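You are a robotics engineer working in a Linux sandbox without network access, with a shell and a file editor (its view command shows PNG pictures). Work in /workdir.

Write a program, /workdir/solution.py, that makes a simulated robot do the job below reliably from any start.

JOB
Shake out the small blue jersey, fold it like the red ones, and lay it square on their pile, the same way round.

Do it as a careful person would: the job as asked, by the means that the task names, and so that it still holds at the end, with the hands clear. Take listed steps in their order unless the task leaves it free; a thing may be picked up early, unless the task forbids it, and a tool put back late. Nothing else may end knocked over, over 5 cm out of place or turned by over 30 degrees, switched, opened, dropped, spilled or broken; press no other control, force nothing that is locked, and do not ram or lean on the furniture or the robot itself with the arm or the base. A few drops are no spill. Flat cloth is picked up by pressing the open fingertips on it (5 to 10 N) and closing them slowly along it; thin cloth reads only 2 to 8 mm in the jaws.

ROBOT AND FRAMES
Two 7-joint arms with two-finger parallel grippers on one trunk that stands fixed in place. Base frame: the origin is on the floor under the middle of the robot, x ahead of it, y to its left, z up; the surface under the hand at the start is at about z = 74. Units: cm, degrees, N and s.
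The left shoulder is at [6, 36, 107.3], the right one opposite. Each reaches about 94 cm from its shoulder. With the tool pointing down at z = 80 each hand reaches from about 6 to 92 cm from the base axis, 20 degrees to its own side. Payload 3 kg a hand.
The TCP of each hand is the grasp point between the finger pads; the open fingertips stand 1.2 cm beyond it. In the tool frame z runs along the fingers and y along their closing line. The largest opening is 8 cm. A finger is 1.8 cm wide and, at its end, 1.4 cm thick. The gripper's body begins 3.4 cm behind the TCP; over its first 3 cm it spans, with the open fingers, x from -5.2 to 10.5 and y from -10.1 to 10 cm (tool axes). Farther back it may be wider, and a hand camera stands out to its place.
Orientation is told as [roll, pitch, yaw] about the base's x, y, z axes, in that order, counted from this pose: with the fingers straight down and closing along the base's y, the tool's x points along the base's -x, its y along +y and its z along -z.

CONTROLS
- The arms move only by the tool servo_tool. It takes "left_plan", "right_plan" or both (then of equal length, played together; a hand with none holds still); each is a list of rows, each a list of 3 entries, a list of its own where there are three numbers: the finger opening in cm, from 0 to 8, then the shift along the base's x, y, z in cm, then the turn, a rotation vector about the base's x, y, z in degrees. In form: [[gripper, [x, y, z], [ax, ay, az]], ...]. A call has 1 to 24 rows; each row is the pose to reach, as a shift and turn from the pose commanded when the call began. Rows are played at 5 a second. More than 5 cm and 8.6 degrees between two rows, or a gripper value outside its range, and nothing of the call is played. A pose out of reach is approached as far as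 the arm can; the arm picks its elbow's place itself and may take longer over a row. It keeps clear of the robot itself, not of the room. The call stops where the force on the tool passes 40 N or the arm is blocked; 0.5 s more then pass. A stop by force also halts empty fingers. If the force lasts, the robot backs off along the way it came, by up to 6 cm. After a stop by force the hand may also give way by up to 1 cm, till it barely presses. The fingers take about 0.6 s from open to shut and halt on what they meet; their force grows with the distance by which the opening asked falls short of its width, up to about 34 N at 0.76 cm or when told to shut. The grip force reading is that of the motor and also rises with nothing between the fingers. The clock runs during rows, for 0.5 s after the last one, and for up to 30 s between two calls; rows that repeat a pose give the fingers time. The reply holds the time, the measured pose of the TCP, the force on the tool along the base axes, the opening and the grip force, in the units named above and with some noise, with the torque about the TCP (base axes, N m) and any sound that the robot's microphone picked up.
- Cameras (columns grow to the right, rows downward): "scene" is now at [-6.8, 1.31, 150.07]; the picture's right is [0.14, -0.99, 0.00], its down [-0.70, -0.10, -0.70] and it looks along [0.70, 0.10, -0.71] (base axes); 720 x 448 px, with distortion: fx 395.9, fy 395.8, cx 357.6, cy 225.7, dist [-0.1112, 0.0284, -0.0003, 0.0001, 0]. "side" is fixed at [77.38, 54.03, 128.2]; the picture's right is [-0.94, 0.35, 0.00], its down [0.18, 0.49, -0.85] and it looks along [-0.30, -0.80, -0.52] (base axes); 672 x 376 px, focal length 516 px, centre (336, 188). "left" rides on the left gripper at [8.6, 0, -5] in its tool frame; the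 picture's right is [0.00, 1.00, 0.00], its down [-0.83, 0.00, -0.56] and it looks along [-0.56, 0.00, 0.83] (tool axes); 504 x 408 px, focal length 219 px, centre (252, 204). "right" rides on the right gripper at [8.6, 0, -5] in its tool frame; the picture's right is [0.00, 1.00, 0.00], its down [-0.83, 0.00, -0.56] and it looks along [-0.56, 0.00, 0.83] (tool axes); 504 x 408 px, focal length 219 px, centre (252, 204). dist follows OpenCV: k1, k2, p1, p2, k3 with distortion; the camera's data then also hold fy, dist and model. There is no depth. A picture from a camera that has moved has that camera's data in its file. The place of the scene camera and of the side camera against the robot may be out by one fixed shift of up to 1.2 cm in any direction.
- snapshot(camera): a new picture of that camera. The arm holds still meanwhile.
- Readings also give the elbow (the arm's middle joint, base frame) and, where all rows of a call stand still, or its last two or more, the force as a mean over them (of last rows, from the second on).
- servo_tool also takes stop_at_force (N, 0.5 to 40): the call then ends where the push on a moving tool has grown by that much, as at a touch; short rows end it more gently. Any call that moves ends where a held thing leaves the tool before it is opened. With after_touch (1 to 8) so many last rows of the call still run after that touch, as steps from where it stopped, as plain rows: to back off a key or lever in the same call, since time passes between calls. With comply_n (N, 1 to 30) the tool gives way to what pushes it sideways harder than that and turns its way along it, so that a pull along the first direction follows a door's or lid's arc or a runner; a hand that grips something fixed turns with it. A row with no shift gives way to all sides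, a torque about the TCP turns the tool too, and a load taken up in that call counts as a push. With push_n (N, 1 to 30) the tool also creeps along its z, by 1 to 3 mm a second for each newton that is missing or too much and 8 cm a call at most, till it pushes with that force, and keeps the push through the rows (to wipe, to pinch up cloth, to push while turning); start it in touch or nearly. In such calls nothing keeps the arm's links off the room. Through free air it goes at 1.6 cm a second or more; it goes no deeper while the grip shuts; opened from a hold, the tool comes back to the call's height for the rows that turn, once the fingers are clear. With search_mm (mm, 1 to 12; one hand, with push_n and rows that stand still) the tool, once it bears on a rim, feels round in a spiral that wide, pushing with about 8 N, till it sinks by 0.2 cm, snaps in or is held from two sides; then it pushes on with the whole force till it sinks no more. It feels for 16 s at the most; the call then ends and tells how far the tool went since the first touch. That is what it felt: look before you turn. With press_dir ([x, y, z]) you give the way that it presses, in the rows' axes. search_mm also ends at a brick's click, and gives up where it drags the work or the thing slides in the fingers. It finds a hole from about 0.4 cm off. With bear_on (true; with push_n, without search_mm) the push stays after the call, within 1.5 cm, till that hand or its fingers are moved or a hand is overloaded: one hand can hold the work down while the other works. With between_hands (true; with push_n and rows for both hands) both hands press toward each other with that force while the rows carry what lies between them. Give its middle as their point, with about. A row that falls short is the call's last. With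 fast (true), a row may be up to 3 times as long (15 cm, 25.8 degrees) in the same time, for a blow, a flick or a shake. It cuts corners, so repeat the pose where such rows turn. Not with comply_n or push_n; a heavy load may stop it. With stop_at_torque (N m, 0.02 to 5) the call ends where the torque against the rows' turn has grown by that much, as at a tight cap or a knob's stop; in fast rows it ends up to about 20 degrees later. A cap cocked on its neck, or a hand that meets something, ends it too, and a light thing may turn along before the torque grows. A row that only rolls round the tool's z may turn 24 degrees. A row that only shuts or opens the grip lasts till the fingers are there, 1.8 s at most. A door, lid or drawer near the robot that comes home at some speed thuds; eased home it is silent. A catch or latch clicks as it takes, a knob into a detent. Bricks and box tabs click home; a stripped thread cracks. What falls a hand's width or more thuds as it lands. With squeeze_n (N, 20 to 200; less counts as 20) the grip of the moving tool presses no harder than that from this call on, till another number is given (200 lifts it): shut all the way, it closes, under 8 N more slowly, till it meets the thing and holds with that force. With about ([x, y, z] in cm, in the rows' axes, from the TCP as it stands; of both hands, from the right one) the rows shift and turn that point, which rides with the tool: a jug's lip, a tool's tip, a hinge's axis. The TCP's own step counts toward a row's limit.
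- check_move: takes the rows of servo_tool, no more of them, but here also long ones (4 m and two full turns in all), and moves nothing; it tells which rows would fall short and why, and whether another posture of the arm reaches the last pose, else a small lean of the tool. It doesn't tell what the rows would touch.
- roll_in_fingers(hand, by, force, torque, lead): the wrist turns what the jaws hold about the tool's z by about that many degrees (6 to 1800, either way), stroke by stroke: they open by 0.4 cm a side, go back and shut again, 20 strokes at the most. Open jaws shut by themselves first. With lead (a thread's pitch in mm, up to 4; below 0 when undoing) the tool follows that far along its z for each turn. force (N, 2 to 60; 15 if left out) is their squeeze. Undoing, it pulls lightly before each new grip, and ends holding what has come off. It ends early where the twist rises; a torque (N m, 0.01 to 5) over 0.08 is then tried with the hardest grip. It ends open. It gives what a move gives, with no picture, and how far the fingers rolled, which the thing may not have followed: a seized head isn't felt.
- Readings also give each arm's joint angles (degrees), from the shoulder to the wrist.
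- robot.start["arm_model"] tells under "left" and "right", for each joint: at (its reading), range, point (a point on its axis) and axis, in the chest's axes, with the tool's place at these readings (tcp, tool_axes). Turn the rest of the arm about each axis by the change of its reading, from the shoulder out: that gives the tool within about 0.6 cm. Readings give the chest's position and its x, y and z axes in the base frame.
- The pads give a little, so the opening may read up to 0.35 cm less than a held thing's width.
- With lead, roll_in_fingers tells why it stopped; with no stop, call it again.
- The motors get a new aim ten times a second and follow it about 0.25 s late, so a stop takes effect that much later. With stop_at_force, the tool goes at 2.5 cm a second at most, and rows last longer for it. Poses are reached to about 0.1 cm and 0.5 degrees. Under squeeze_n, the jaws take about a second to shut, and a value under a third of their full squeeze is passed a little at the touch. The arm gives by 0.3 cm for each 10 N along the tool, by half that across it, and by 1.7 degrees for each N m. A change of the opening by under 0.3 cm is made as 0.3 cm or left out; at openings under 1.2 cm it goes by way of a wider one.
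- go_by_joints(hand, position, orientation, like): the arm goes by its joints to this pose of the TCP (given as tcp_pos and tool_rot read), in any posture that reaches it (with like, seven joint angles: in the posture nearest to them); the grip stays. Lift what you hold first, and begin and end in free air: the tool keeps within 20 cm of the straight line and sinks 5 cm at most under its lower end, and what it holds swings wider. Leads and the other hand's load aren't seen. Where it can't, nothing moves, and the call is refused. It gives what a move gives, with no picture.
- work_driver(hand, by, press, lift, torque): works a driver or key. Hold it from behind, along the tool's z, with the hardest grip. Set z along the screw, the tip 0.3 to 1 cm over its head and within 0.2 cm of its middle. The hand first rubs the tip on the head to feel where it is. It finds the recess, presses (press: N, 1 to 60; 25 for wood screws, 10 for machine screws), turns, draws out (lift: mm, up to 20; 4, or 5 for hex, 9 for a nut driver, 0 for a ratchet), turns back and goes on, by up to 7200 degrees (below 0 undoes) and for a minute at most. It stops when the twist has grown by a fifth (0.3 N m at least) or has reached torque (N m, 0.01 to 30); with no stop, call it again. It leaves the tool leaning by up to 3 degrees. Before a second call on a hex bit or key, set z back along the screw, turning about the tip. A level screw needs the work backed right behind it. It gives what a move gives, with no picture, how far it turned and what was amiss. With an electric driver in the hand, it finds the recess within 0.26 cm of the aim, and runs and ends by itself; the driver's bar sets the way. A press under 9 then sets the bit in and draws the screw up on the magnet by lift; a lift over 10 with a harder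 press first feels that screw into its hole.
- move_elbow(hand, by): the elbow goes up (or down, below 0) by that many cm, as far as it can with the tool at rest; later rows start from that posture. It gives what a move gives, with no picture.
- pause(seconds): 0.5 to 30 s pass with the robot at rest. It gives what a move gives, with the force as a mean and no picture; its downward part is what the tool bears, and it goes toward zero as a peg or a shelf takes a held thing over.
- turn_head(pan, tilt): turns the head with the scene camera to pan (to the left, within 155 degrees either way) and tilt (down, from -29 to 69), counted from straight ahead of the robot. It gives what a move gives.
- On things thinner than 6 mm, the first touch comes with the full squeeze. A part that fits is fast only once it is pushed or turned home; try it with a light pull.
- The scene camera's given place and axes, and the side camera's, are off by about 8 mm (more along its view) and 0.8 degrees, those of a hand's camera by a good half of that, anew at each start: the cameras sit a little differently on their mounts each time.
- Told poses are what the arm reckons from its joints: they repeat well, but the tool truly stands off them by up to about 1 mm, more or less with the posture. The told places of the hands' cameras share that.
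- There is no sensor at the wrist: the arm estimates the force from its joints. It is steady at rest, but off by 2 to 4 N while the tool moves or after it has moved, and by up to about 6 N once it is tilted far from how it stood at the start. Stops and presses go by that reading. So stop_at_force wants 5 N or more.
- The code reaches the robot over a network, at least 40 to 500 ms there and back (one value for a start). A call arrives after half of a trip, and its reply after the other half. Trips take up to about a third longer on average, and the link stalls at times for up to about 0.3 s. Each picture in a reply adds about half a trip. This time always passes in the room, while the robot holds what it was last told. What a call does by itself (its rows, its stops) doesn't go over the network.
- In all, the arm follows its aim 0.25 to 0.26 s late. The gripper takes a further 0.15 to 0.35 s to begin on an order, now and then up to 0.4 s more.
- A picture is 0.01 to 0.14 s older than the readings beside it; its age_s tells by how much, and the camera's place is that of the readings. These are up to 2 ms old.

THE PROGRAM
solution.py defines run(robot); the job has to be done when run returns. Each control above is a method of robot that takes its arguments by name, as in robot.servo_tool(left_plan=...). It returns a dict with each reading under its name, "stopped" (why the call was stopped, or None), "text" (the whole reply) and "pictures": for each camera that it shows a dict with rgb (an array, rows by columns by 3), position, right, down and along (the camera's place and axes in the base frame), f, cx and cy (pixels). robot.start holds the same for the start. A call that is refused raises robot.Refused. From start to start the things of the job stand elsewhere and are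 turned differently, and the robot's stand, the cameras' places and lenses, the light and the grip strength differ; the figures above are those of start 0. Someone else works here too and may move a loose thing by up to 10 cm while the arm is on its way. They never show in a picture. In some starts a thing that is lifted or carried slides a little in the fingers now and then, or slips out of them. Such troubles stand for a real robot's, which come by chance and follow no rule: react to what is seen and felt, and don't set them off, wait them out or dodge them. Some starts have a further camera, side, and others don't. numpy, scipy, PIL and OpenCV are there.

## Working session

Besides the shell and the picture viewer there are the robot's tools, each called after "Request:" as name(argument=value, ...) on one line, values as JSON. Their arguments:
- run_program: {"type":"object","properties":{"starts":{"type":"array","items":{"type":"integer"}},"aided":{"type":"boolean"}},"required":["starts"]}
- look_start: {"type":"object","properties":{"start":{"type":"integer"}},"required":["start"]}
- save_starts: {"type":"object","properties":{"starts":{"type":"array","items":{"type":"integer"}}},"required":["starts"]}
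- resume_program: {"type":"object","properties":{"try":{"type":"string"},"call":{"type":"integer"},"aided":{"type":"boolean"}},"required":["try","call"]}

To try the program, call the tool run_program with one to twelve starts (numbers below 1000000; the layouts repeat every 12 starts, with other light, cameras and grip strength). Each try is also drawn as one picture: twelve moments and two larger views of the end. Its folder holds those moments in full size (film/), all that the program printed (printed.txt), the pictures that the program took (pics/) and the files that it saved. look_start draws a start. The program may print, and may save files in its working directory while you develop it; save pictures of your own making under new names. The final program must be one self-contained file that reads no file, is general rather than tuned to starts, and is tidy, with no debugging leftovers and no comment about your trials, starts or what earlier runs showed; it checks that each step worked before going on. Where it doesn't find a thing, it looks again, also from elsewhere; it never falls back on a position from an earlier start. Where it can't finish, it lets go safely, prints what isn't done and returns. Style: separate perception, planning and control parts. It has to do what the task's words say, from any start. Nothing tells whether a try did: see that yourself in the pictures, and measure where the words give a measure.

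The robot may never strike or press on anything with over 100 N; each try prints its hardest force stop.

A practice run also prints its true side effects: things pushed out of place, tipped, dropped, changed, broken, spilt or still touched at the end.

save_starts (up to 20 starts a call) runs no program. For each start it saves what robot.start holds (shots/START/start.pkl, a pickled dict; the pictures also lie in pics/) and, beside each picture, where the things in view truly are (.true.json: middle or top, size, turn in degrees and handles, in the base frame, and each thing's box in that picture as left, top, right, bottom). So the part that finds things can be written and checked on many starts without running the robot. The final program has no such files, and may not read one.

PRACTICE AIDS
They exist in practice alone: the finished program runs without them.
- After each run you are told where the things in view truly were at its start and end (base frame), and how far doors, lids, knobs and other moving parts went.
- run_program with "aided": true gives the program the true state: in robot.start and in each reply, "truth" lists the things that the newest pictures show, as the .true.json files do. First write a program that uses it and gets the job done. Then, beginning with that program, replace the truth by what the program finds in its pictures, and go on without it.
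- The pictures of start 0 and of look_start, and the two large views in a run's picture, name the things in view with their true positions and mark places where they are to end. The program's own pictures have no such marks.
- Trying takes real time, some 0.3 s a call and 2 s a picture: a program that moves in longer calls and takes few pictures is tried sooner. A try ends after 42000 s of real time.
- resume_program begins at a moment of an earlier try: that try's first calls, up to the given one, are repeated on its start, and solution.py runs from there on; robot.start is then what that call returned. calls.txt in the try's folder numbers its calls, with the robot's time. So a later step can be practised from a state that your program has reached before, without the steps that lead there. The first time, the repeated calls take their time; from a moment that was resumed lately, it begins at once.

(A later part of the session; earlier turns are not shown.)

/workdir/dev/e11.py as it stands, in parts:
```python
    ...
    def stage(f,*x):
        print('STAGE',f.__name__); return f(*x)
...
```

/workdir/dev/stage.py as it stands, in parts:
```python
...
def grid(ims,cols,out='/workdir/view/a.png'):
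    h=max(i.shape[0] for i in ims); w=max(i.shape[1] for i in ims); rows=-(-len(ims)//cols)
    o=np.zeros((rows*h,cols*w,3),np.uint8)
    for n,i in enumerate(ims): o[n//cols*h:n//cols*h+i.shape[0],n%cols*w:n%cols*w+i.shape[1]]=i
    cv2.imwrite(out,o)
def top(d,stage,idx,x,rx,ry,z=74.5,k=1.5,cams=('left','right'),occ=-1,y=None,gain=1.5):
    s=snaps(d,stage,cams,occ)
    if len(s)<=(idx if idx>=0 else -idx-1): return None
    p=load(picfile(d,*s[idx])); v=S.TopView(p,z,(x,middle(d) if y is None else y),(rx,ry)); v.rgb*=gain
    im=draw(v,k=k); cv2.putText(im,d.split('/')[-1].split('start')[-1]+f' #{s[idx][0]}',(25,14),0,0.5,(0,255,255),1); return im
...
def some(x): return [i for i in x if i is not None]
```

View /workdir/view/a.png

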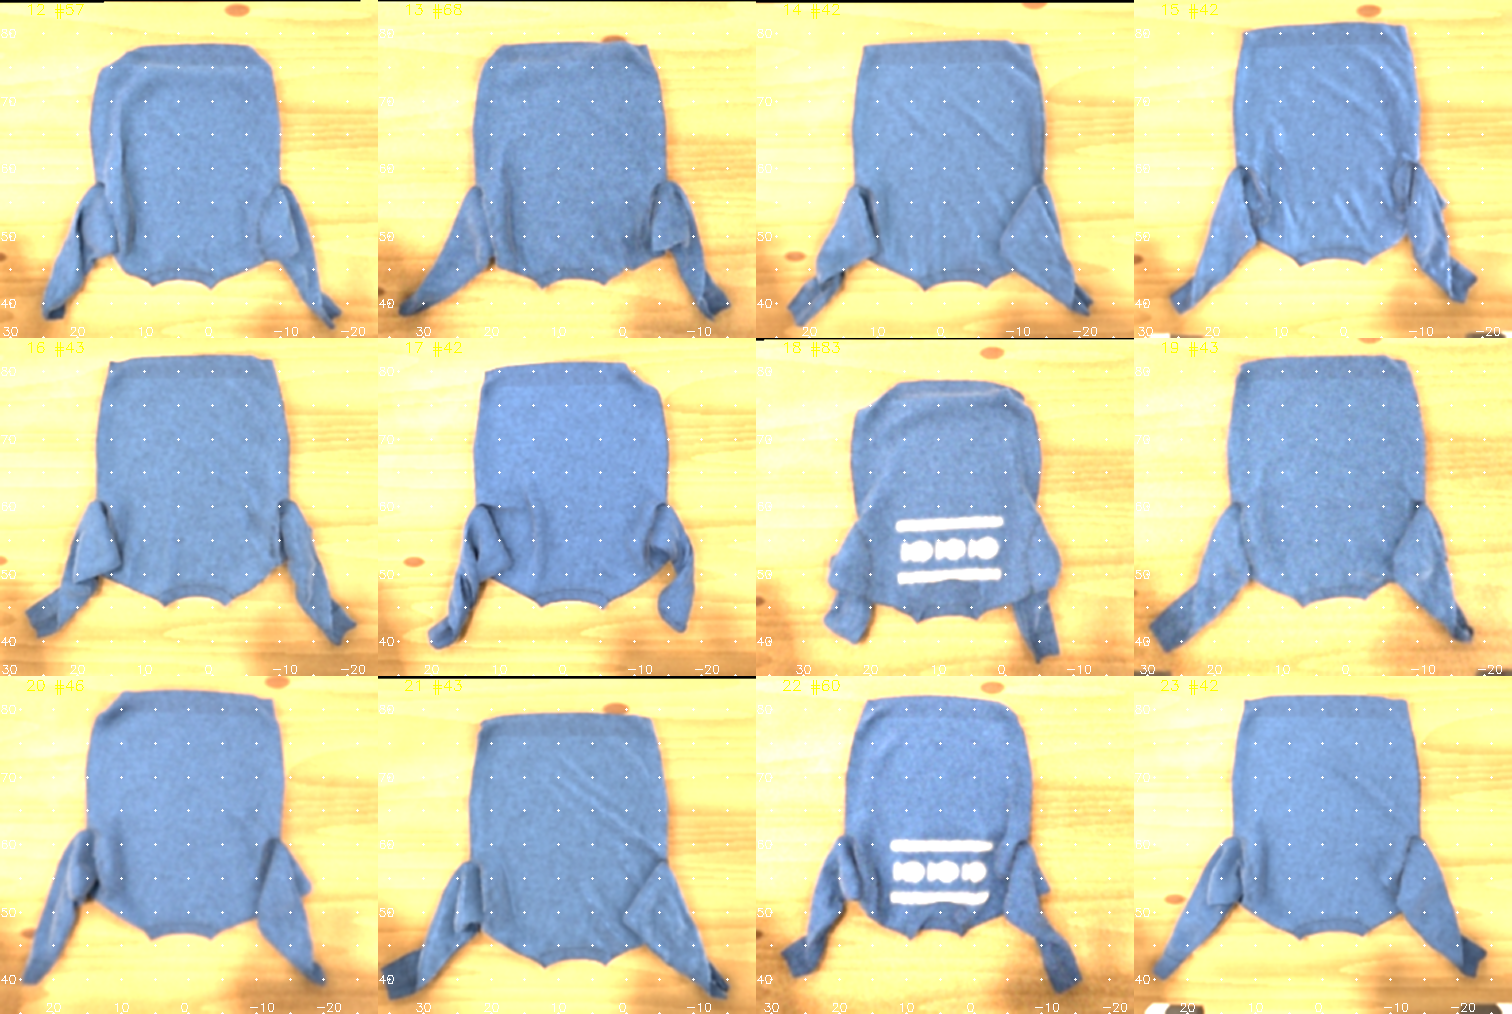

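View /workdir/view/b.png

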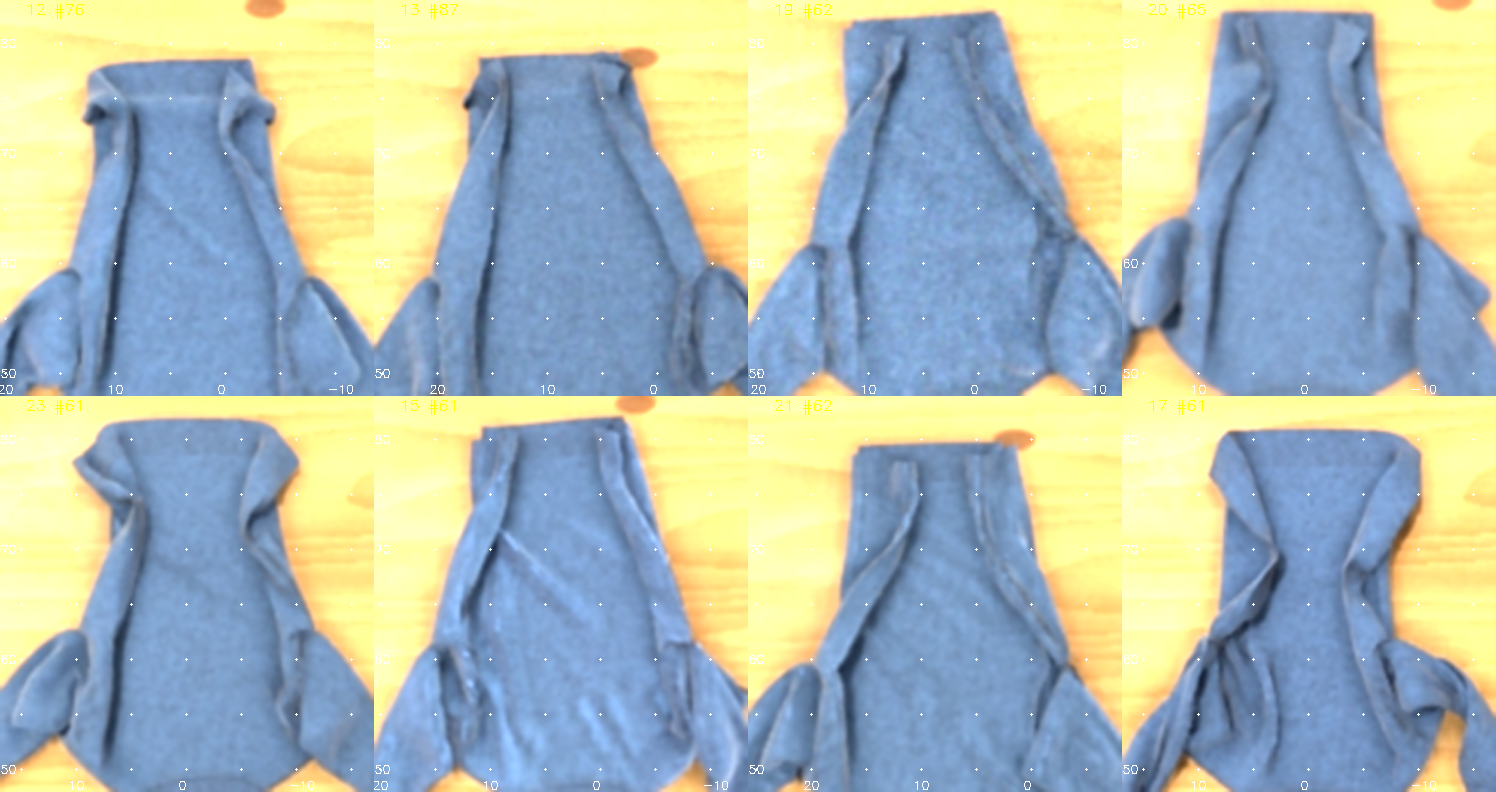

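```bash
cd /workdir; for k in 13 19 20 23 15 16; do echo "== $k"; awk '/^STAGE/{p=($2=="fold_in_half")} p' keep/014/$k/log.txt | grep -v "^      " | sed -E 's/ J\[[^]]*\] E\[[^]]*\]//g' | cut -c1-230 | head -19; done
```

```text
== 13
STAGE fold_in_half
back 8.0
  #122 t=231.2 r=5753 n=6 L [45.7 13.8 85.1] [ -0. -10. -88.] F[-0.3  2.1 -0.3] w3.47 g0.1 R [46.2  1.1 85. ] [  0. -10.  92.] F[-1.2 -1.1 -1.7] w3.54 g0.0 
  #123 t=233.2 r=5783 n=2 L [45.7 13.8 77.7] [  0. -10. -88.] F[1.3 0.6 0.8] w3.47 g0.0 R [46.1  1.2 77.7] [ -0. -10.  92.] F[-2.1 -0.7 -1.2] w3.54 g0.1 
  #124 t=235.2 r=5836 n=7 L [45.7 13.8 75.8] [  0. -10. -88.] F[0.4 0.8 2.5] w3.47 g0.0 stopped in row 6 (left hand): the force on the tool changed by as much as was asked; the commanded pose now lies on the row's line, as far alo
  #125 t=237.2 r=5900 n=7 R [46.1  1.3 75.8] [ -0. -10.  92.] F[-1.7 -1.9  1. ] w3.54 g0.1 stopped in row 6 (right hand): the force on the tool changed by as much as was asked; the commanded pose now lies on the row's line, as far
  #126 t=243.1 r=6115 n=2 L [45.8 13.8 75.7] [  0. -10. -88.] F[1.4 0.3 3.9] w0.0 g16.7 R [46.2  1.3 75.8] [ -0. -10.  92.] F[ 0.8 -1.8  2.8] w0.71 g2.8 
REPINCH ['left']
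  #127 t=245.1 r=6172 n=3 L [45.6 13.8 79. ] [  0. -10. -88.] F[-0.4  1.3  0.7] w4.18 g0.0 
  #128 t=246.1 r=6204 n=1 L [46.4 13.8 77.7] [  0. -10. -88.] F[0.4 0.5 1.4] w4.18 g0.0 
  #129 t=248.0 r=6274 n=7 L [46.5 13.7 76.2] [  0. -10. -88.] F[0.9 0.7 3.2] w4.18 g0.6 stopped in row 6 (left hand): the force on the tool changed by as much as was asked; the commanded pose now lies on the row's line, as far alo
  #130 t=253.9 r=6487 n=2 L [46.4 13.7 75.9] [  0. -10. -88.] F[0.1 0.8 0.5] w0.17 g0.3 
REPINCH ['left']
  #131 t=256.2 r=6560 n=3 L [46.4 13.7 79.2] [  0. -10. -88.] F[ 0.5  0.1 -0.2] w4.9 g0.0 
  #132 t=257.2 r=6590 n=1 L [47.  13.9 77.7] [ -0. -10. -88.] F[1.8 1.1 1.5] w4.9 g0.0 
  #133 t=259.0 r=6647 n=7 L [47.1 13.9 76.2] [  0. -10. -88.] F[0.  0.5 3. ] w4.86 g0.0 stopped in row 5 (left hand): the force on the tool changed by as much as was asked; the commanded pose now lies on the row's line, as far alo
  #134 t=261.6 r=6746 n=2 L [47.1 13.9 76.1] [ -0. -10. -87.] F[0.3 0.4 3.6] w0.0 g15.2 
REPINCH ['left']
  #135 t=263.4 r=6804 n=3 L [47.  13.9 79. ] [ -0. -10. -87.] F[1.  2.6 0.3] w5.58 g0.0 
== 19
STAGE fold_in_half
back 0.0
  #97 t=158.1 r=3702 n=6 L [49.3  9.2 85. ] [  0. -10. -89.] F[-0.5  1.   0.6] w3.51 g0.2 R [49.8 -3.4 85. ] [  0. -10.  91.] F[-0.7 -1.  -1.6] w3.53 g0.0 
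  #98 t=159.1 r=3720 n=2 L [49.4  9.2 77.8] [ -0. -10. -89.] F[-1.3 -0.2  0.5] w3.51 g0.0 R [49.6 -3.4 77.8] [  0. -10.  92.] F[ 1.5 -1.6 -0.3] w3.53 g0.0 
  #99 t=160.8 r=3792 n=7 L [49.5  9.2 76. ] [ -0. -10. -89.] F[-0.5  0.1  2.4] w3.53 g0.0 stopped in row 6 (left hand): the force on the tool changed by as much as was asked; the commanded pose now lies on the row's line, as far a
  #100 t=162.7 r=3857 n=7 R [49.6 -3.4 75.8] [ -0. -10.  92.] F[ 0.3 -1.   2.3] w3.51 g0.0 stopped in row 6 (right hand): the force on the tool changed by as much as was asked; the commanded pose now lies on the row's line, as far
  #101 t=168.5 r=4072 n=2 L [49.5  9.2 75.9] [ -0. -10. -89.] F[-0.1  0.3  3.3] w0.0 g15.1 R [49.6 -3.4 75.6] [  0. -10.  91.] F[ 0.4 -2.7  4.2] w0.63 g3.6 
REPINCH ['left']
  #102 t=170.3 r=4133 n=3 L [49.4  9.2 79.1] [  0. -10. -89.] F[-0.5 -0.2 -0.6] w4.24 g0.3 
  #103 t=171.3 r=4163 n=1 L [50.   9.2 77.7] [ -0. -10. -89.] F[-1.   0.4  0.4] w4.24 g0.1 
  #104 t=173.0 r=4235 n=7 L [50.1  9.3 76.1] [  0. -10. -89.] F[-0.8  0.8  2.8] w4.24 g0.1 stopped in row 6 (left hand): the force on the tool changed by as much as was asked; the commanded pose now lies on the row's line, as far 
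  #105 t=175.4 r=4360 n=2 L [50.2  9.2 76. ] [  0. -10. -89.] F[0.5 0.8 5.1] w0.19 g19.7 
  #106 t=180.5 r=4588 n=18 L [80.1  9.9 77.1] [ -0. -10. -89.] F[ 0.4 -0.5 -0.5] w0.19 g19.8 R [80.5 -2.6 77.3] [ -6. -12.  92.] F[ 1.1 -2.  -1. ] w0.55 g2.4 
  #107 snap side
  #108 t=183.0 r=4697 n=6 L [84.3 10.  84.4] [  8. -13. -90.] F[-0.1  0.  -0.2] w2.49 g0.1 R [84.6 -2.7 84.5] [-19. -17.  94.] F[-0.1 -1.1 -0.5] w2.45 g0.1 
  #109 t=185.4 r=4702 n=7 L [ 52.1  40.  106. ] [  0.  -0. -90.] F[ 0.1 -0.4 -0.6] w2.49 g0.1 R [66.9  3.5 98.3] [   0.   20. -180.] F[ 0.6 -0.1 -1. ] w8.0 g0.0 
  #110 snap right
packet Box(centre=array([73.6,  3.7]), size=array([16.2, 19.8]), yaw=0.0) fill 0.9147318006735368 print 70.20000000000002
  #111 snap side
== 20
STAGE fold_in_half
back 0.0
  #100 t=174.1 r=4316 n=6 L [49.4  7.2 85. ] [  0. -10. -89.] F[-2.4  0.1  1.7] w3.5 g0.1 R [49.6 -5.4 85. ] [  0. -10.  91.] F[-0.8 -0.6  1.6] w3.46 g0.0 
  #101 t=175.3 r=4335 n=2 L [49.5  7.2 77.7] [  0. -10. -89.] F[-0.5  1.   1.2] w3.5 g0.0 R [49.7 -5.4 77.7] [  0. -10.  91.] F[-1.1  0.7  1.6] w3.46 g0.0 
  #102 t=177.1 r=4411 n=7 L [49.5  7.2 75.8] [  0. -10. -89.] F[-1.6 -0.5  3.8] w3.51 g0.0 stopped in row 6 (left hand): the force on the tool changed by as much as was asked; the commanded pose now lies on the row's line, as far 
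  #103 t=179.1 r=4497 n=7 R [49.7 -5.3 75.8] [ -0. -10.  91.] F[-0.1  1.9  3.4] w3.46 g0.9 stopped in row 6 (right hand): the force on the tool changed by as much as was asked; the commanded pose now lies on the row's line, as far
  #104 t=182.0 r=4617 n=2 L [49.6  7.2 75.8] [  0. -10. -89.] F[-1.1 -1.2  6.3] w0.0 g27.8 R [49.8 -5.4 75.7] [ -0. -10.  91.] F[0.  1.8 4.5] w0.3 g35.2 
REPINCH ['left']
  #105 t=183.7 r=4690 n=3 L [49.4  7.2 79. ] [  0. -10. -89.] F[-0.8  0.3  2. ] w4.22 g0.0 
  #106 t=184.5 r=4728 n=1 L [50.1  7.2 77.8] [ -0. -10. -89.] F[-2.   0.1  3. ] w4.22 g0.2 
  #107 t=186.2 r=4800 n=7 L [50.2  7.2 76.2] [  0. -10. -89.] F[-1.6  1.5  3.8] w4.21 g0.1 stopped in row 5 (left hand): the force on the tool changed by as much as was asked; the commanded pose now lies on the row's line, as far 
  #108 t=188.6 r=4923 n=2 L [50.1  7.2 75.9] [ -0. -10. -89.] F[-0.2  0.2  3.2] w0.24 g36.0 
  #109 t=193.0 r=5111 n=18 L [79.7  7.7 77.3] [  0. -10. -89.] F[-2.3 -0.1  1.8] w0.24 g36.1 R [79.9 -4.9 77.2] [ -1. -10.  91.] F[-1.7  1.3  0.6] w0.29 g35.1 
  #110 snap side
  #111 t=195.1 r=5225 n=6 L [83.8  7.8 84.5] [  9. -14. -90.] F[-1.5 -0.9  0.4] w2.54 g0.0 R [84.  -4.8 84.5] [-13. -15.  93.] F[-2.2  2.  -1.5] w2.49 g0.0 
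  #112 t=197.4 r=5240 n=7 L [ 52.   36.  105.9] [ -0.   0. -90.] F[-0.5  0.4  1. ] w2.54 g0.1 R [67.2  1.3 98.3] [   0.   20. -180.] F[-2.   1.1  0. ] w8.0 g0.0 
  #113 snap right
packet Box(centre=array([75.2,  1.3]), size=array([18. , 18.2]), yaw=2.2025973796844482) fill 0.9349979568861438 print 89.08000000000001
  #114 snap side
== 23
STAGE fold_in_half
back 0.0
  #96 t=191.7 r=4569 n=6 L [49.4  5.7 85. ] [  0. -10. -90.] F[1.  0.8 0.2] w3.47 g0.0 R [49.4 -6.8 85. ] [  0. -10.  90.] F[ 0.7 -0.5 -0.2] w3.47 g0.0 
  #97 t=193.1 r=4590 n=2 L [49.3  5.8 77.6] [  0. -10. -90.] F[0.  0.  0.4] w3.47 g0.0 R [49.5 -6.9 77.7] [ -0. -10.  90.] F[-0.5 -1.1  1.1] w3.47 g0.1 
  #98 t=195.2 r=4667 n=7 L [49.4  5.8 75.9] [  1. -10. -90.] F[2.1 0.1 2.1] w3.47 g0.2 stopped in row 6 (left hand): the force on the tool changed by as much as was asked; the commanded pose now lies on the row's line, as far alon
  #99 t=197.3 r=4746 n=7 R [49.5 -6.8 75.8] [ -0. -10.  91.] F[-0.6 -0.5  2.2] w3.47 g0.7 stopped in row 6 (right hand): the force on the tool changed by as much as was asked; the commanded pose now lies on the row's line, as far 
  #100 t=199.6 r=4851 n=2 L [49.5  5.7 75.9] [  1. -10. -90.] F[2.9 0.2 5.3] w0.0 g18.2 R [49.5 -6.9 75.7] [ -1. -10.  91.] F[ 0.8 -1.8  5.1] w0.28 g24.0 
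REPINCH ['left']
  #101 t=201.5 r=4931 n=3 L [49.4  5.8 79. ] [  1. -10. -90.] F[0.  0.  0.7] w4.19 g0.1 
  #102 t=202.6 r=4977 n=1 L [50.2  5.7 77.7] [  0. -10. -90.] F[ 0.6 -1.4 -0.7] w4.19 g0.1 
  #103 t=204.8 r=5063 n=7 L [50.1  5.7 76.1] [  0. -10. -90.] F[ 1.2 -0.5  1.7] w4.19 g0.1 stopped in row 6 (left hand): the force on the tool changed by as much as was asked; the commanded pose now lies on the row's line, as far 
  #104 t=207.2 r=5172 n=2 L [50.2  5.7 76. ] [  0. -10. -90.] F[ 2.6 -0.6  4. ] w0.19 g23.4 
  #105 t=211.7 r=5339 n=18 L [79.6  5.9 77.2] [  0. -10. -90.] F[ 0.5 -0.9  0.9] w0.19 g24.5 R [79.9 -6.6 77.4] [ -0. -10.  91.] F[ 0.9 -1.9  1.6] w0.25 g23.6 
  #106 snap side
  #107 t=214.8 r=5470 n=6 L [83.8  6.  84.4] [ 12. -14. -91.] F[ 0.1 -0.8  0.4] w2.51 g0.1 R [83.8 -6.7 84.3] [-11. -14.  92.] F[ 0.5 -1.8  0.4] w2.45 g0.0 
  #108 t=218.0 r=5478 n=7 L [ 52.  36. 106.] [  0.   0. -90.] F[ 0.4  0.5 -0.5] w2.51 g0.0 R [66.4 -0.4 98.4] [ -0.  20. 180.] F[-0.2 -1.3 -0.4] w8.0 g0.0 
  #109 snap right
packet Box(centre=array([73.1,  0.4]), size=array([15.4, 18.9]), yaw=3.8140649795532227) fill 0.9186163208735387 print 54.84000000000001
  #110 snap side
== 15
STAGE fold_in_half
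back 0.0
  #102 t=171.7 r=3784 n=6 L [49.1  8.6 85.1] [ -0. -10. -88.] F[-1.5  0.3  0.3] w3.46 g0.1 R [49.5 -4.  85. ] [ -0. -10.  92.] F[-0.3  0.2  0.6] w3.46 g0.0 
  #103 t=172.8 r=3799 n=2 L [49.1  8.6 77.7] [  0. -10. -88.] F[-0.2  0.   0.6] w3.46 g0.1 R [49.5 -4.  77.8] [  0. -10.  92.] F[-0.7 -0.2  2.5] w3.46 g0.0 
  #104 t=174.7 r=3865 n=7 L [49.1  8.6 75.7] [  0. -10. -88.] F[0.  0.  1.8] w3.46 g0.4 stopped in row 6 (left hand): the force on the tool changed by as much as was asked; the commanded pose now lies on the row's line, as far alo
  #105 t=176.6 r=3931 n=7 R [49.5 -4.  75.9] [  0. -10.  92.] F[-0.2  0.8  3. ] w3.46 g0.2 stopped in row 6 (right hand): the force on the tool changed by as much as was asked; the commanded pose now lies on the row's line, as far
  #106 t=182.5 r=4141 n=2 L [49.2  8.5 75.7] [  1. -10. -88.] F[-0.4  0.3  3.9] w0.53 g2.8 R [49.5 -4.  75.8] [ -0. -10.  92.] F[-0.4  2.8  5.5] w0.26 g23.4 
  #107 t=186.7 r=4334 n=18 L [78.4  9.5 77.1] [  0. -10. -88.] F[-0.4 -0.1  1.4] w0.33 g22.9 R [78.6 -3.1 77.2] [  0. -10.  92.] F[-1.  -0.1  1.4] w0.26 g23.0 
  #108 snap side
  #109 t=189.3 r=4476 n=6 L [82.3  9.5 84.4] [  3. -11. -89.] F[-0.7  0.4  0.1] w2.51 g0.2 R [82.8 -3.1 84.4] [-12. -15.  93.] F[-0.2 -0.1  1.4] w2.48 g0.0 
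  #110 t=191.7 r=4493 n=7 L [ 52.1  39.7 106. ] [  0.   0. -90.] F[-1.7  0.2  0.1] w2.51 g0.0 R [66.3  2.9 98.3] [ -0.  20. 180.] F[0.2 0.4 1.5] w7.95 g0.1 
  #111 snap right
packet Box(centre=array([73. ,  3.1]), size=array([16.8, 19.8]), yaw=0.0) fill 0.9174670907049589 print 85.20000000000002
  #112 snap side
== 16
STAGE fold_in_half
back 0.0
  #115 t=193.3 r=4747 n=6 L [48.5  8.5 85. ] [  0. -10. -90.] F[ 1.   1.4 -0.2] w3.55 g0.1 R [48.7 -4.2 85. ] [  0. -10.  90.] F[ 1.4  1.5 -1. ] w3.49 g0.1 
  #116 t=194.6 r=4768 n=2 L [48.6  8.6 77.6] [ -0. -10. -90.] F[-0.6  1.6  0.1] w3.55 g0.2 R [48.6 -3.9 77.8] [  0. -10.  90.] F[-1.5  1.  -0.9] w3.49 g0.0 
  #117 t=196.6 r=4852 n=7 L [48.6  8.5 75.6] [  0. -10. -90.] F[0.1 1.1 1.4] w3.55 g0.0 stopped in row 7 (left hand): the force on the tool changed by as much as was asked; the commanded pose now lies on the row's line, as far alo
  #118 t=198.6 r=4926 n=7 R [48.6 -3.9 75.8] [ -0. -10.  90.] F[-0.2  0.  -0.2] w3.49 g0.3 stopped in row 6 (right hand): the force on the tool changed by as much as was asked; the commanded pose now lies on the row's line, as far
  #119 t=201.3 r=5037 n=2 L [48.7  8.5 75.6] [  0. -10. -90.] F[-0.9  1.7  5.3] w0.32 g33.2 R [48.7 -4.  75.8] [ -0. -10.  90.] F[-3.1  1.3  3.5] w0.27 g32.8 
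  #120 t=205.8 r=5253 n=18 L [79.3  8.8 77.1] [ -0. -10. -90.] F[-0.7  0.  -0.3] w0.32 g33.2 R [79.4 -3.9 77.1] [ -1. -10.  90.] F[-0.5  1.7 -1.9] w0.25 g32.7 
  #121 snap side
  #122 t=208.5 r=5376 n=6 L [83.5  8.7 84.5] [  8. -12. -91.] F[-1.7 -0.2 -0.7] w2.54 g0.0 R [83.6 -3.8 84.5] [-13. -15.  92.] F[-2.1 -0.3 -1.7] w2.47 g0.0 
  #123 t=210.9 r=5389 n=7 L [ 52.   39.4 106.1] [  0.  -0. -90.] F[ 0.7  1.  -1. ] w2.54 g0.1 R [66.8  2.4 98.4] [   0.   20. -180.] F[-1.5  1.3 -2.2] w7.96 g0.0 
  #124 snap right
packet Box(centre=array([74.2,  2.7]), size=array([17.8, 20.2]), yaw=0.0) fill 0.924013067302967 print 83.00000000000001
  #125 snap side
```

```bash
cd /workdir; cat > /tmp/s.py <<'E'
exec(open('/workdir/dev/stage.py').read())
ims=[]
for k in range(12,24):
    d=f'/workdir/keep/014/{k}'
    l=[l for l in open(d+'/log.txt') if l.startswith('first')][0]
    a=[[float(x) for x in m.split(',')] for m in re.findall(r'array\(\[(.*?)\]',l)]
    im=top(d,'take_cuffs',0,a[0][0]+6,14,14,z=74.4,k=2.5,cams=('right',),gain=1.9,occ=0,y=a[0][1])
    h,w=im.shape[:2]; c=(w//2,int(h/2+6*12.5)); cv2.circle(im,c,5,(0,0,255),1); cv2.line(im,c,(int(c[0]-a[1][1]*30),int(c[1]-a[1][0]*30)),(0,0,255),1)
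    ims.append(im)
grid(some(ims),4)
ims=[]
for k in range(12,24):
    d=f'/workdir/keep/014/{k}'
    ims.append(top(d,'lay_flat',0,52,25,42,z=74.4,k=1.0,cams=('right',),gain=1.9,occ=0))
grid(some(ims),3,'/workdir/view/b.png')
E
python3 /tmp/s.py;  for k in 13 18 22; do echo "== $k"; awk '/^STAGE/{n++} n>=2&&n<=3' keep/014/$k/log.txt | grep -v "^      " | sed -E 's/ J\[[^]]*\] E\[[^]]*\]//g' | cut -c1-190 | grep -vE "w[78]\.|snap"; done
```

```text
== 13
STAGE take_cuffs
first right End(tip=array([56.8, 15.2]), inward=array([ 0.9, -0.4])) 1.3
  #15 t=19.2 r=56 n=12 R [57.9 14.7 85.5] [ -0.   0. -25.] F[-0.8 -0.1 -1.6] w3.54 g0.1 
  #16 t=20.4 r=65 n=2 R [58.  14.7 78.2] [  0.  -0. -24.] F[-1.2 -0.8 -2.8] w3.54 g0.0 
  #17 t=22.6 r=156 n=8 R [58.1 14.8 75.9] [  0.  -0. -24.] F[-0.9 -0.5  0.3] w3.54 g0.1 stopped in row 7 (right hand): the force on the tool changed by as much as was asked; the commanded po
  #18 t=28.8 r=414 n=2 R [58.  14.8 75.7] [  0.   0. -24.] F[ 0.1 -0.1  3.1] w0.85 g7.3 
  #19 t=35.2 r=657 n=24 R [ 51.9   4.8 133.8] [-12. -14.  91.] F[-0.5 -1.9 -2. ] w0.78 g6.1 
  #20 t=37.2 r=728 n=6 R [ 52.  -19.3 128.1] [-0. -0. 90.] F[-0.4 -1.  -1.3] w0.75 g5.3 
trail 54 19.230102471543457 End(tip=array([55.1,  0. ]), inward=array([-0., -1.]))
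  #23 t=42.3 r=886 n=6 L [55.  -2.5 84. ] [ -0.   0. -91.] F[ 0.5  1.2 -0.3] w3.54 g0.0 
  #24 t=44.2 r=943 n=2 L [55.  -2.6 76.8] [  0.  -0. -91.] F[1.2 0.6 0.4] w3.54 g0.1 
  #25 t=46.0 r=999 n=5 L [55.1 -2.6 75.5] [  0.  -0. -92.] F[0.7 2.2 4. ] w2.62 g0.1 stopped in row 5 (left hand): the force on the tool changed by as much as was asked; the commanded pose n
  #26 t=51.9 r=1198 n=2 L [55.1 -2.6 75.5] [  0.  -0. -92.] F[-0.3  3.2  5.5] w0.51 g3.6 
STAGE shake_out
  #27 t=55.5 r=1323 n=14 L [ 57.9  41.9 119.8] [  0.   0. -90.] F[ 0.6 -1.6  0.7] w0.48 g2.4 R [ 58.  -24.3 120. ] [-0. -0. 90.] F[-2.5  0.6 -1.8] w0.75 g5.7 
  #28 t=58.8 r=1431 n=12 L [ 58.   41.8 120. ] [  0.   0. -90.] F[ 0.9 -0.2  0.1] w0.48 g2.0 R [ 58.  -24.2 120.1] [ 0.  0. 90.] F[-0.8 -0.9 -1. ] w0.75 g5.7 
  #29 t=63.6 r=1594 n=16 L [38.  41.8 77.5] [  0.  -0. -90.] F[1.3 0.6 0. ] w0.48 g2.7 R [ 38.  -24.3  77.5] [-0. -0. 90.] F[-1.8  0.2 -0.1] w0.75 g5.5 
  #30 t=65.3 r=1647 n=3 L [38.  41.9 84.4] [  0.  -0. -90.] F[ 0.   1.3 -0.2] w3.98 g0.1 R [ 38.  -24.4  84.4] [-0. -0. 90.] F[-0.1  0.1 -2.2] w3.94 g0.2 
== 18
STAGE take_cuffs
first right End(tip=array([65.3,  9.2]), inward=array([ 0.8, -0.6])) 1.3
  #15 t=20.2 r=60 n=12 R [66.4  8.5 85.6] [ -0.   0. -35.] F[ 0.1 -1.3 -0.1] w3.5 g0.0 
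  #16 t=21.4 r=74 n=2 R [66.5  8.4 78.2] [  0.  -0. -34.] F[-1.7  0.4  1. ] w3.5 g0.0 
  #17 t=23.8 r=161 n=8 R [66.5  8.5 75.9] [  0.  -0. -34.] F[-0.8 -0.7  3.1] w3.5 g0.3 stopped in row 8 (right hand): the force on the tool changed by as much as was asked; the commanded pos
  #18 t=29.9 r=382 n=2 R [66.5  8.5 75.8] [  0.   0. -34.] F[-0.5 -1.2  4.9] w0.69 g7.1 
  #19 t=35.5 r=574 n=24 R [ 51.9  13.  135.8] [-16. -19.  92.] F[-1.7  0.2 -1.4] w0.59 g3.8 
  #20 t=38.1 r=653 n=8 R [ 52.  -19.1 128. ] [-0.  0. 90.] F[0.2 0.4 1.3] w0.4 g34.7 
trail 54 11.542040645901732 End(tip=array([55.4, -7.5]), inward=array([-0.5, -0.8]))
  #24 t=47.8 r=956 n=20 R [ 51.9 -19.1 114. ] [-0. -0. 90.] F[-0.9 -1.8  0.9] w0.4 g35.2 
trail 40 19.783439754353964 End(tip=array([53.3,  0.8]), inward=array([-0.1, -1. ]))
  #27 t=53.3 r=1143 n=6 L [53.1 -1.7 84. ] [ -0.   0. -95.] F[0.9 1.3 1. ] w3.53 g0.0 
  #28 t=55.3 r=1215 n=2 L [53.  -1.8 76.7] [  0.   0. -95.] F[-0.4  1.1  1.7] w3.53 g0.1 
  #29 t=57.0 r=1282 n=5 L [53.  -1.9 76.2] [  0.   0. -95.] F[-2.7  1.8  3.9] w3.0 g0.2 stopped in row 4 (left hand): the force on the tool changed by as much as was asked; the commanded pos
  #30 t=63.0 r=1544 n=2 L [53.  -1.9 76.2] [  0.   0. -96.] F[-1.1 -0.6  5.6] w0.63 g5.5 
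  #31 t=64.5 r=1614 n=1 R [ 51.9 -19.  114. ] [-0.  0. 90.] F[ 0.  -0.9  0.9] w4.03 g0.1 
  #32 t=65.7 r=1666 n=2 R [ 51.9 -21.  106. ] [-0.  0. 90.] F[-0.7 -0.9  0.3] w4.03 g0.0 
  #33 t=71.4 r=1849 n=24 L [ 52.1  45.  128.7] [  0.  -0. -90.] F[ 0.1 -0.4 -0.6] w0.59 g4.0 
  #34 t=72.5 r=1877 n=1 L [ 51.9  49.  128.1] [  0.   0. -90.] F[-1.4 -0.6 -0.8] w0.59 g3.8 
trail 54 9.696136032247026 End(tip=array([50.8, 39.3]), inward=array([-0.1,  1. ]))
  #38 t=82.4 r=2114 n=20 L [ 52.  49. 114.] [ -0.   0. -90.] F[-0.8 -0.7  0.1] w0.59 g4.3 
trail 40 28.560923045533674 End(tip=array([52. , 20.4]), inward=array([-0.1,  1. ]))
  #41 t=87.4 r=2258 n=6 R [51.7 22.9 83.9] [ 0.  0. 97.] F[-0.4  0.3  2.2] w3.5 g0.0 
  #42 t=88.6 r=2293 n=2 R [51.7 22.9 76.9] [-0. -0. 98.] F[-0.2 -1.6  0.8] w3.5 g0.0 
  #43 t=90.4 r=2342 n=5 R [51.8 23.  75.5] [-0. -0. 98.] F[-0.2  0.5  2.2] w3.5 g0.0 stopped in row 5 (right hand): the force on the tool changed by as much as was asked; the commanded pose 
  #44 t=92.6 r=2400 n=2 R [51.8 23.  75.5] [-1. -0. 98.] F[-1.6 -0.5  4.8] w0.33 g35.0 
STAGE shake_out
  #45 t=96.5 r=2520 n=15 L [ 58.   42.  119.9] [ -0.   0. -90.] F[-2.   0.5 -0.6] w0.0 g22.6 R [ 57.9 -24.  119.7] [ 0.  0. 90.] F[-1.1 -0.4  0.1] w0.33 g34.7 stopped in row 15 (left hand): 
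SETBACK stopped in row 15 (left hand): the held thing left the tool; the commanded pose is now the measured one
  #46 t=98.0 r=2582 n=1 L [ 58.   41.9 119.9] [ -0.   0. -90.] F[-1.5  0.6  0.1] w3.99 g0.0 R [ 57.9 -24.1 119.7] [ 0.  0. 90.] F[-1.3 -1.1  0.6] w4.03 g0.1 
  #47 t=99.1 r=2622 n=1 L [ 58.   41.9 119.9] [ -0.   0. -90.] F[-1.5  0.6  0.1] w3.99 g0.1 R [ 57.9 -24.1 119.7] [ 0.  0. 90.] F[-1.3 -1.2  0.6] w4.03 g0.1 
  #48 t=100.5 r=2636 n=3 L [ 52.   45.  106.1] [ -0.   0. -90.] F[0.4 1.7 1. ] w3.99 g0.0 R [ 52. -21. 106.] [ 0.  0. 90.] F[0.3 0.  0.2] w4.03 g0.0 
== 22
STAGE take_cuffs
first right End(tip=array([59.6, -3.2]), inward=array([0.8, 0.5])) 1.3
  #15 t=21.4 r=65 n=9 R [60.6 -2.5 85.5] [ 0.  0. 33.] F[-0.4  0.1  1. ] w3.47 g0.1 
  #16 t=22.7 r=84 n=2 R [60.7 -2.4 78.3] [-0.  0. 33.] F[-0.3  0.7  1.3] w3.47 g0.1 
  #17 t=25.2 r=179 n=8 R [60.7 -2.4 75.7] [-0. -0. 33.] F[0.  0.8 2.4] w3.47 g0.9 stopped in row 8 (right hand): the force on the tool changed by as much as was asked; the commanded pose now
  #18 t=31.6 r=477 n=2 R [60.8 -2.5 75.6] [-0. -0. 33.] F[1.1 0.7 5.6] w0.67 g14.4 
  #19 t=37.3 r=741 n=24 R [ 51.9 -15.7 129.8] [-4. -4. 90.] F[0.9 1.1 0.1] w0.48 g31.0 
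  #20 t=38.6 r=794 n=2 R [ 52.  -23.7 127.9] [ 0. -0. 90.] F[ 0.8  1.1 -0.2] w0.48 g31.0 
  #24 t=48.6 r=1232 n=20 R [ 52.  -23.8 114. ] [ 0.  0. 90.] F[ 0.1 -0.1 -0.5] w0.48 g31.3 
trail 40 4.041047996460904 End(tip=array([ 55.2, -19.6]), inward=array([-0.3, -0.9]))
  #28 t=59.5 r=1719 n=20 R [ 52.  -23.6 101. ] [-0.  0. 90.] F[ 0.7  0.6 -0.8] w0.48 g31.1 
trail 27 18.51614899418538 End(tip=array([53.8, -5.1]), inward=array([ 0.1, -1. ]))
  #31 t=64.4 r=1924 n=6 L [54.  -7.5 84. ] [  0.   0. -86.] F[-0.6  3.4  0.5] w3.47 g0.1 
  #32 t=65.7 r=1979 n=2 L [53.9 -7.7 76.7] [  0.   0. -87.] F[-0.9  0.3  0.6] w3.47 g0.0 
  #33 t=67.6 r=2065 n=5 L [53.9 -7.7 75.5] [  0.   0. -87.] F[-0.4  2.3  1.7] w3.47 g0.1 stopped in row 5 (left hand): the force on the tool changed by as much as was asked; the commanded po
  #34 t=70.2 r=2207 n=2 L [54.  -7.7 75.5] [ -0.  -0. -87.] F[1.5 2.8 4.3] w0.34 g31.3 
  #35 t=72.5 r=2332 n=1 R [ 52.  -23.7 101. ] [-0.  0. 90.] F[ 0.6 -0.6  0.2] w3.98 g0.1 
  #36 t=73.8 r=2393 n=2 R [ 52.  -25.6 106. ] [-0.  0. 90.] F[-0.5  0.8  0. ] w3.98 g0.1 
  #37 t=80.3 r=2625 n=24 L [ 52.   40.3 128.8] [  0.   0. -90.] F[-3.2  3.2 -1.9] w0.34 g31.4 
  #38 t=82.1 r=2682 n=1 L [ 52.   44.4 128. ] [  0.  -0. -90.] F[-3.   0.6 -1.8] w0.34 g30.8 
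trail 54 33.46595290155705 End(tip=array([49.5, 10.9]), inward=array([0.2, 1. ]))
  #41 t=87.5 r=2836 n=7 R [50.1 13.3 84. ] [-0.  0. 76.] F[-0.1  0.6  0.7] w3.56 g0.1 
  #42 t=88.8 r=2868 n=2 R [50.1 13.2 76.8] [-0. -0. 76.] F[-0.7  0.   1.4] w3.56 g0.0 
  #43 t=90.7 r=2916 n=5 R [50.1 13.3 75.5] [-0. -0. 76.] F[0.7 0.8 3.3] w2.55 g0.1 stopped in row 5 (right hand): the force on the tool changed by as much as was asked; the commanded pose no
  #44 t=93.3 r=2991 n=2 R [50.1 13.3 75.4] [-0.  0. 76.] F[-0.3 -0.3  4.5] w0.36 g30.6 
STAGE shake_out
  #45 t=97.2 r=3121 n=14 L [ 58.   37.3 120. ] [  0.  -0. -90.] F[-0.6  1.7  0.2] w0.34 g31.1 R [ 58.  -28.7 119.8] [ 0. -0. 90.] F[-0.2  0.3 -0.1] w0.36 g31.0 
  #46 t=100.7 r=3237 n=12 L [ 58.   37.4 120. ] [ -0.  -0. -90.] F[-0.2  0.5 -1.5] w0.34 g30.8 R [ 58.1 -28.6 120.1] [ 0. -0. 90.] F[-0.1  0.5  0.6] w0.36 g31.2 
  #47 t=104.9 r=3371 n=16 L [37.9 37.4 77.5] [ -0.   0. -90.] F[0.7 1.4 1.5] w0.34 g31.1 R [ 38.  -28.7  77.5] [-0.  0. 90.] F[ 0.9  0.2 -0.6] w0.36 g31.2 
  #48 t=106.9 r=3421 n=3 L [38.  37.3 84.4] [  0.   0. -90.] F[-3.1  1.8 -0.5] w4.06 g0.1 R [ 37.9 -28.6  84.5] [-0.  0. 90.] F[-0.7  0.6  0.9] w3.95 g0.1 
```

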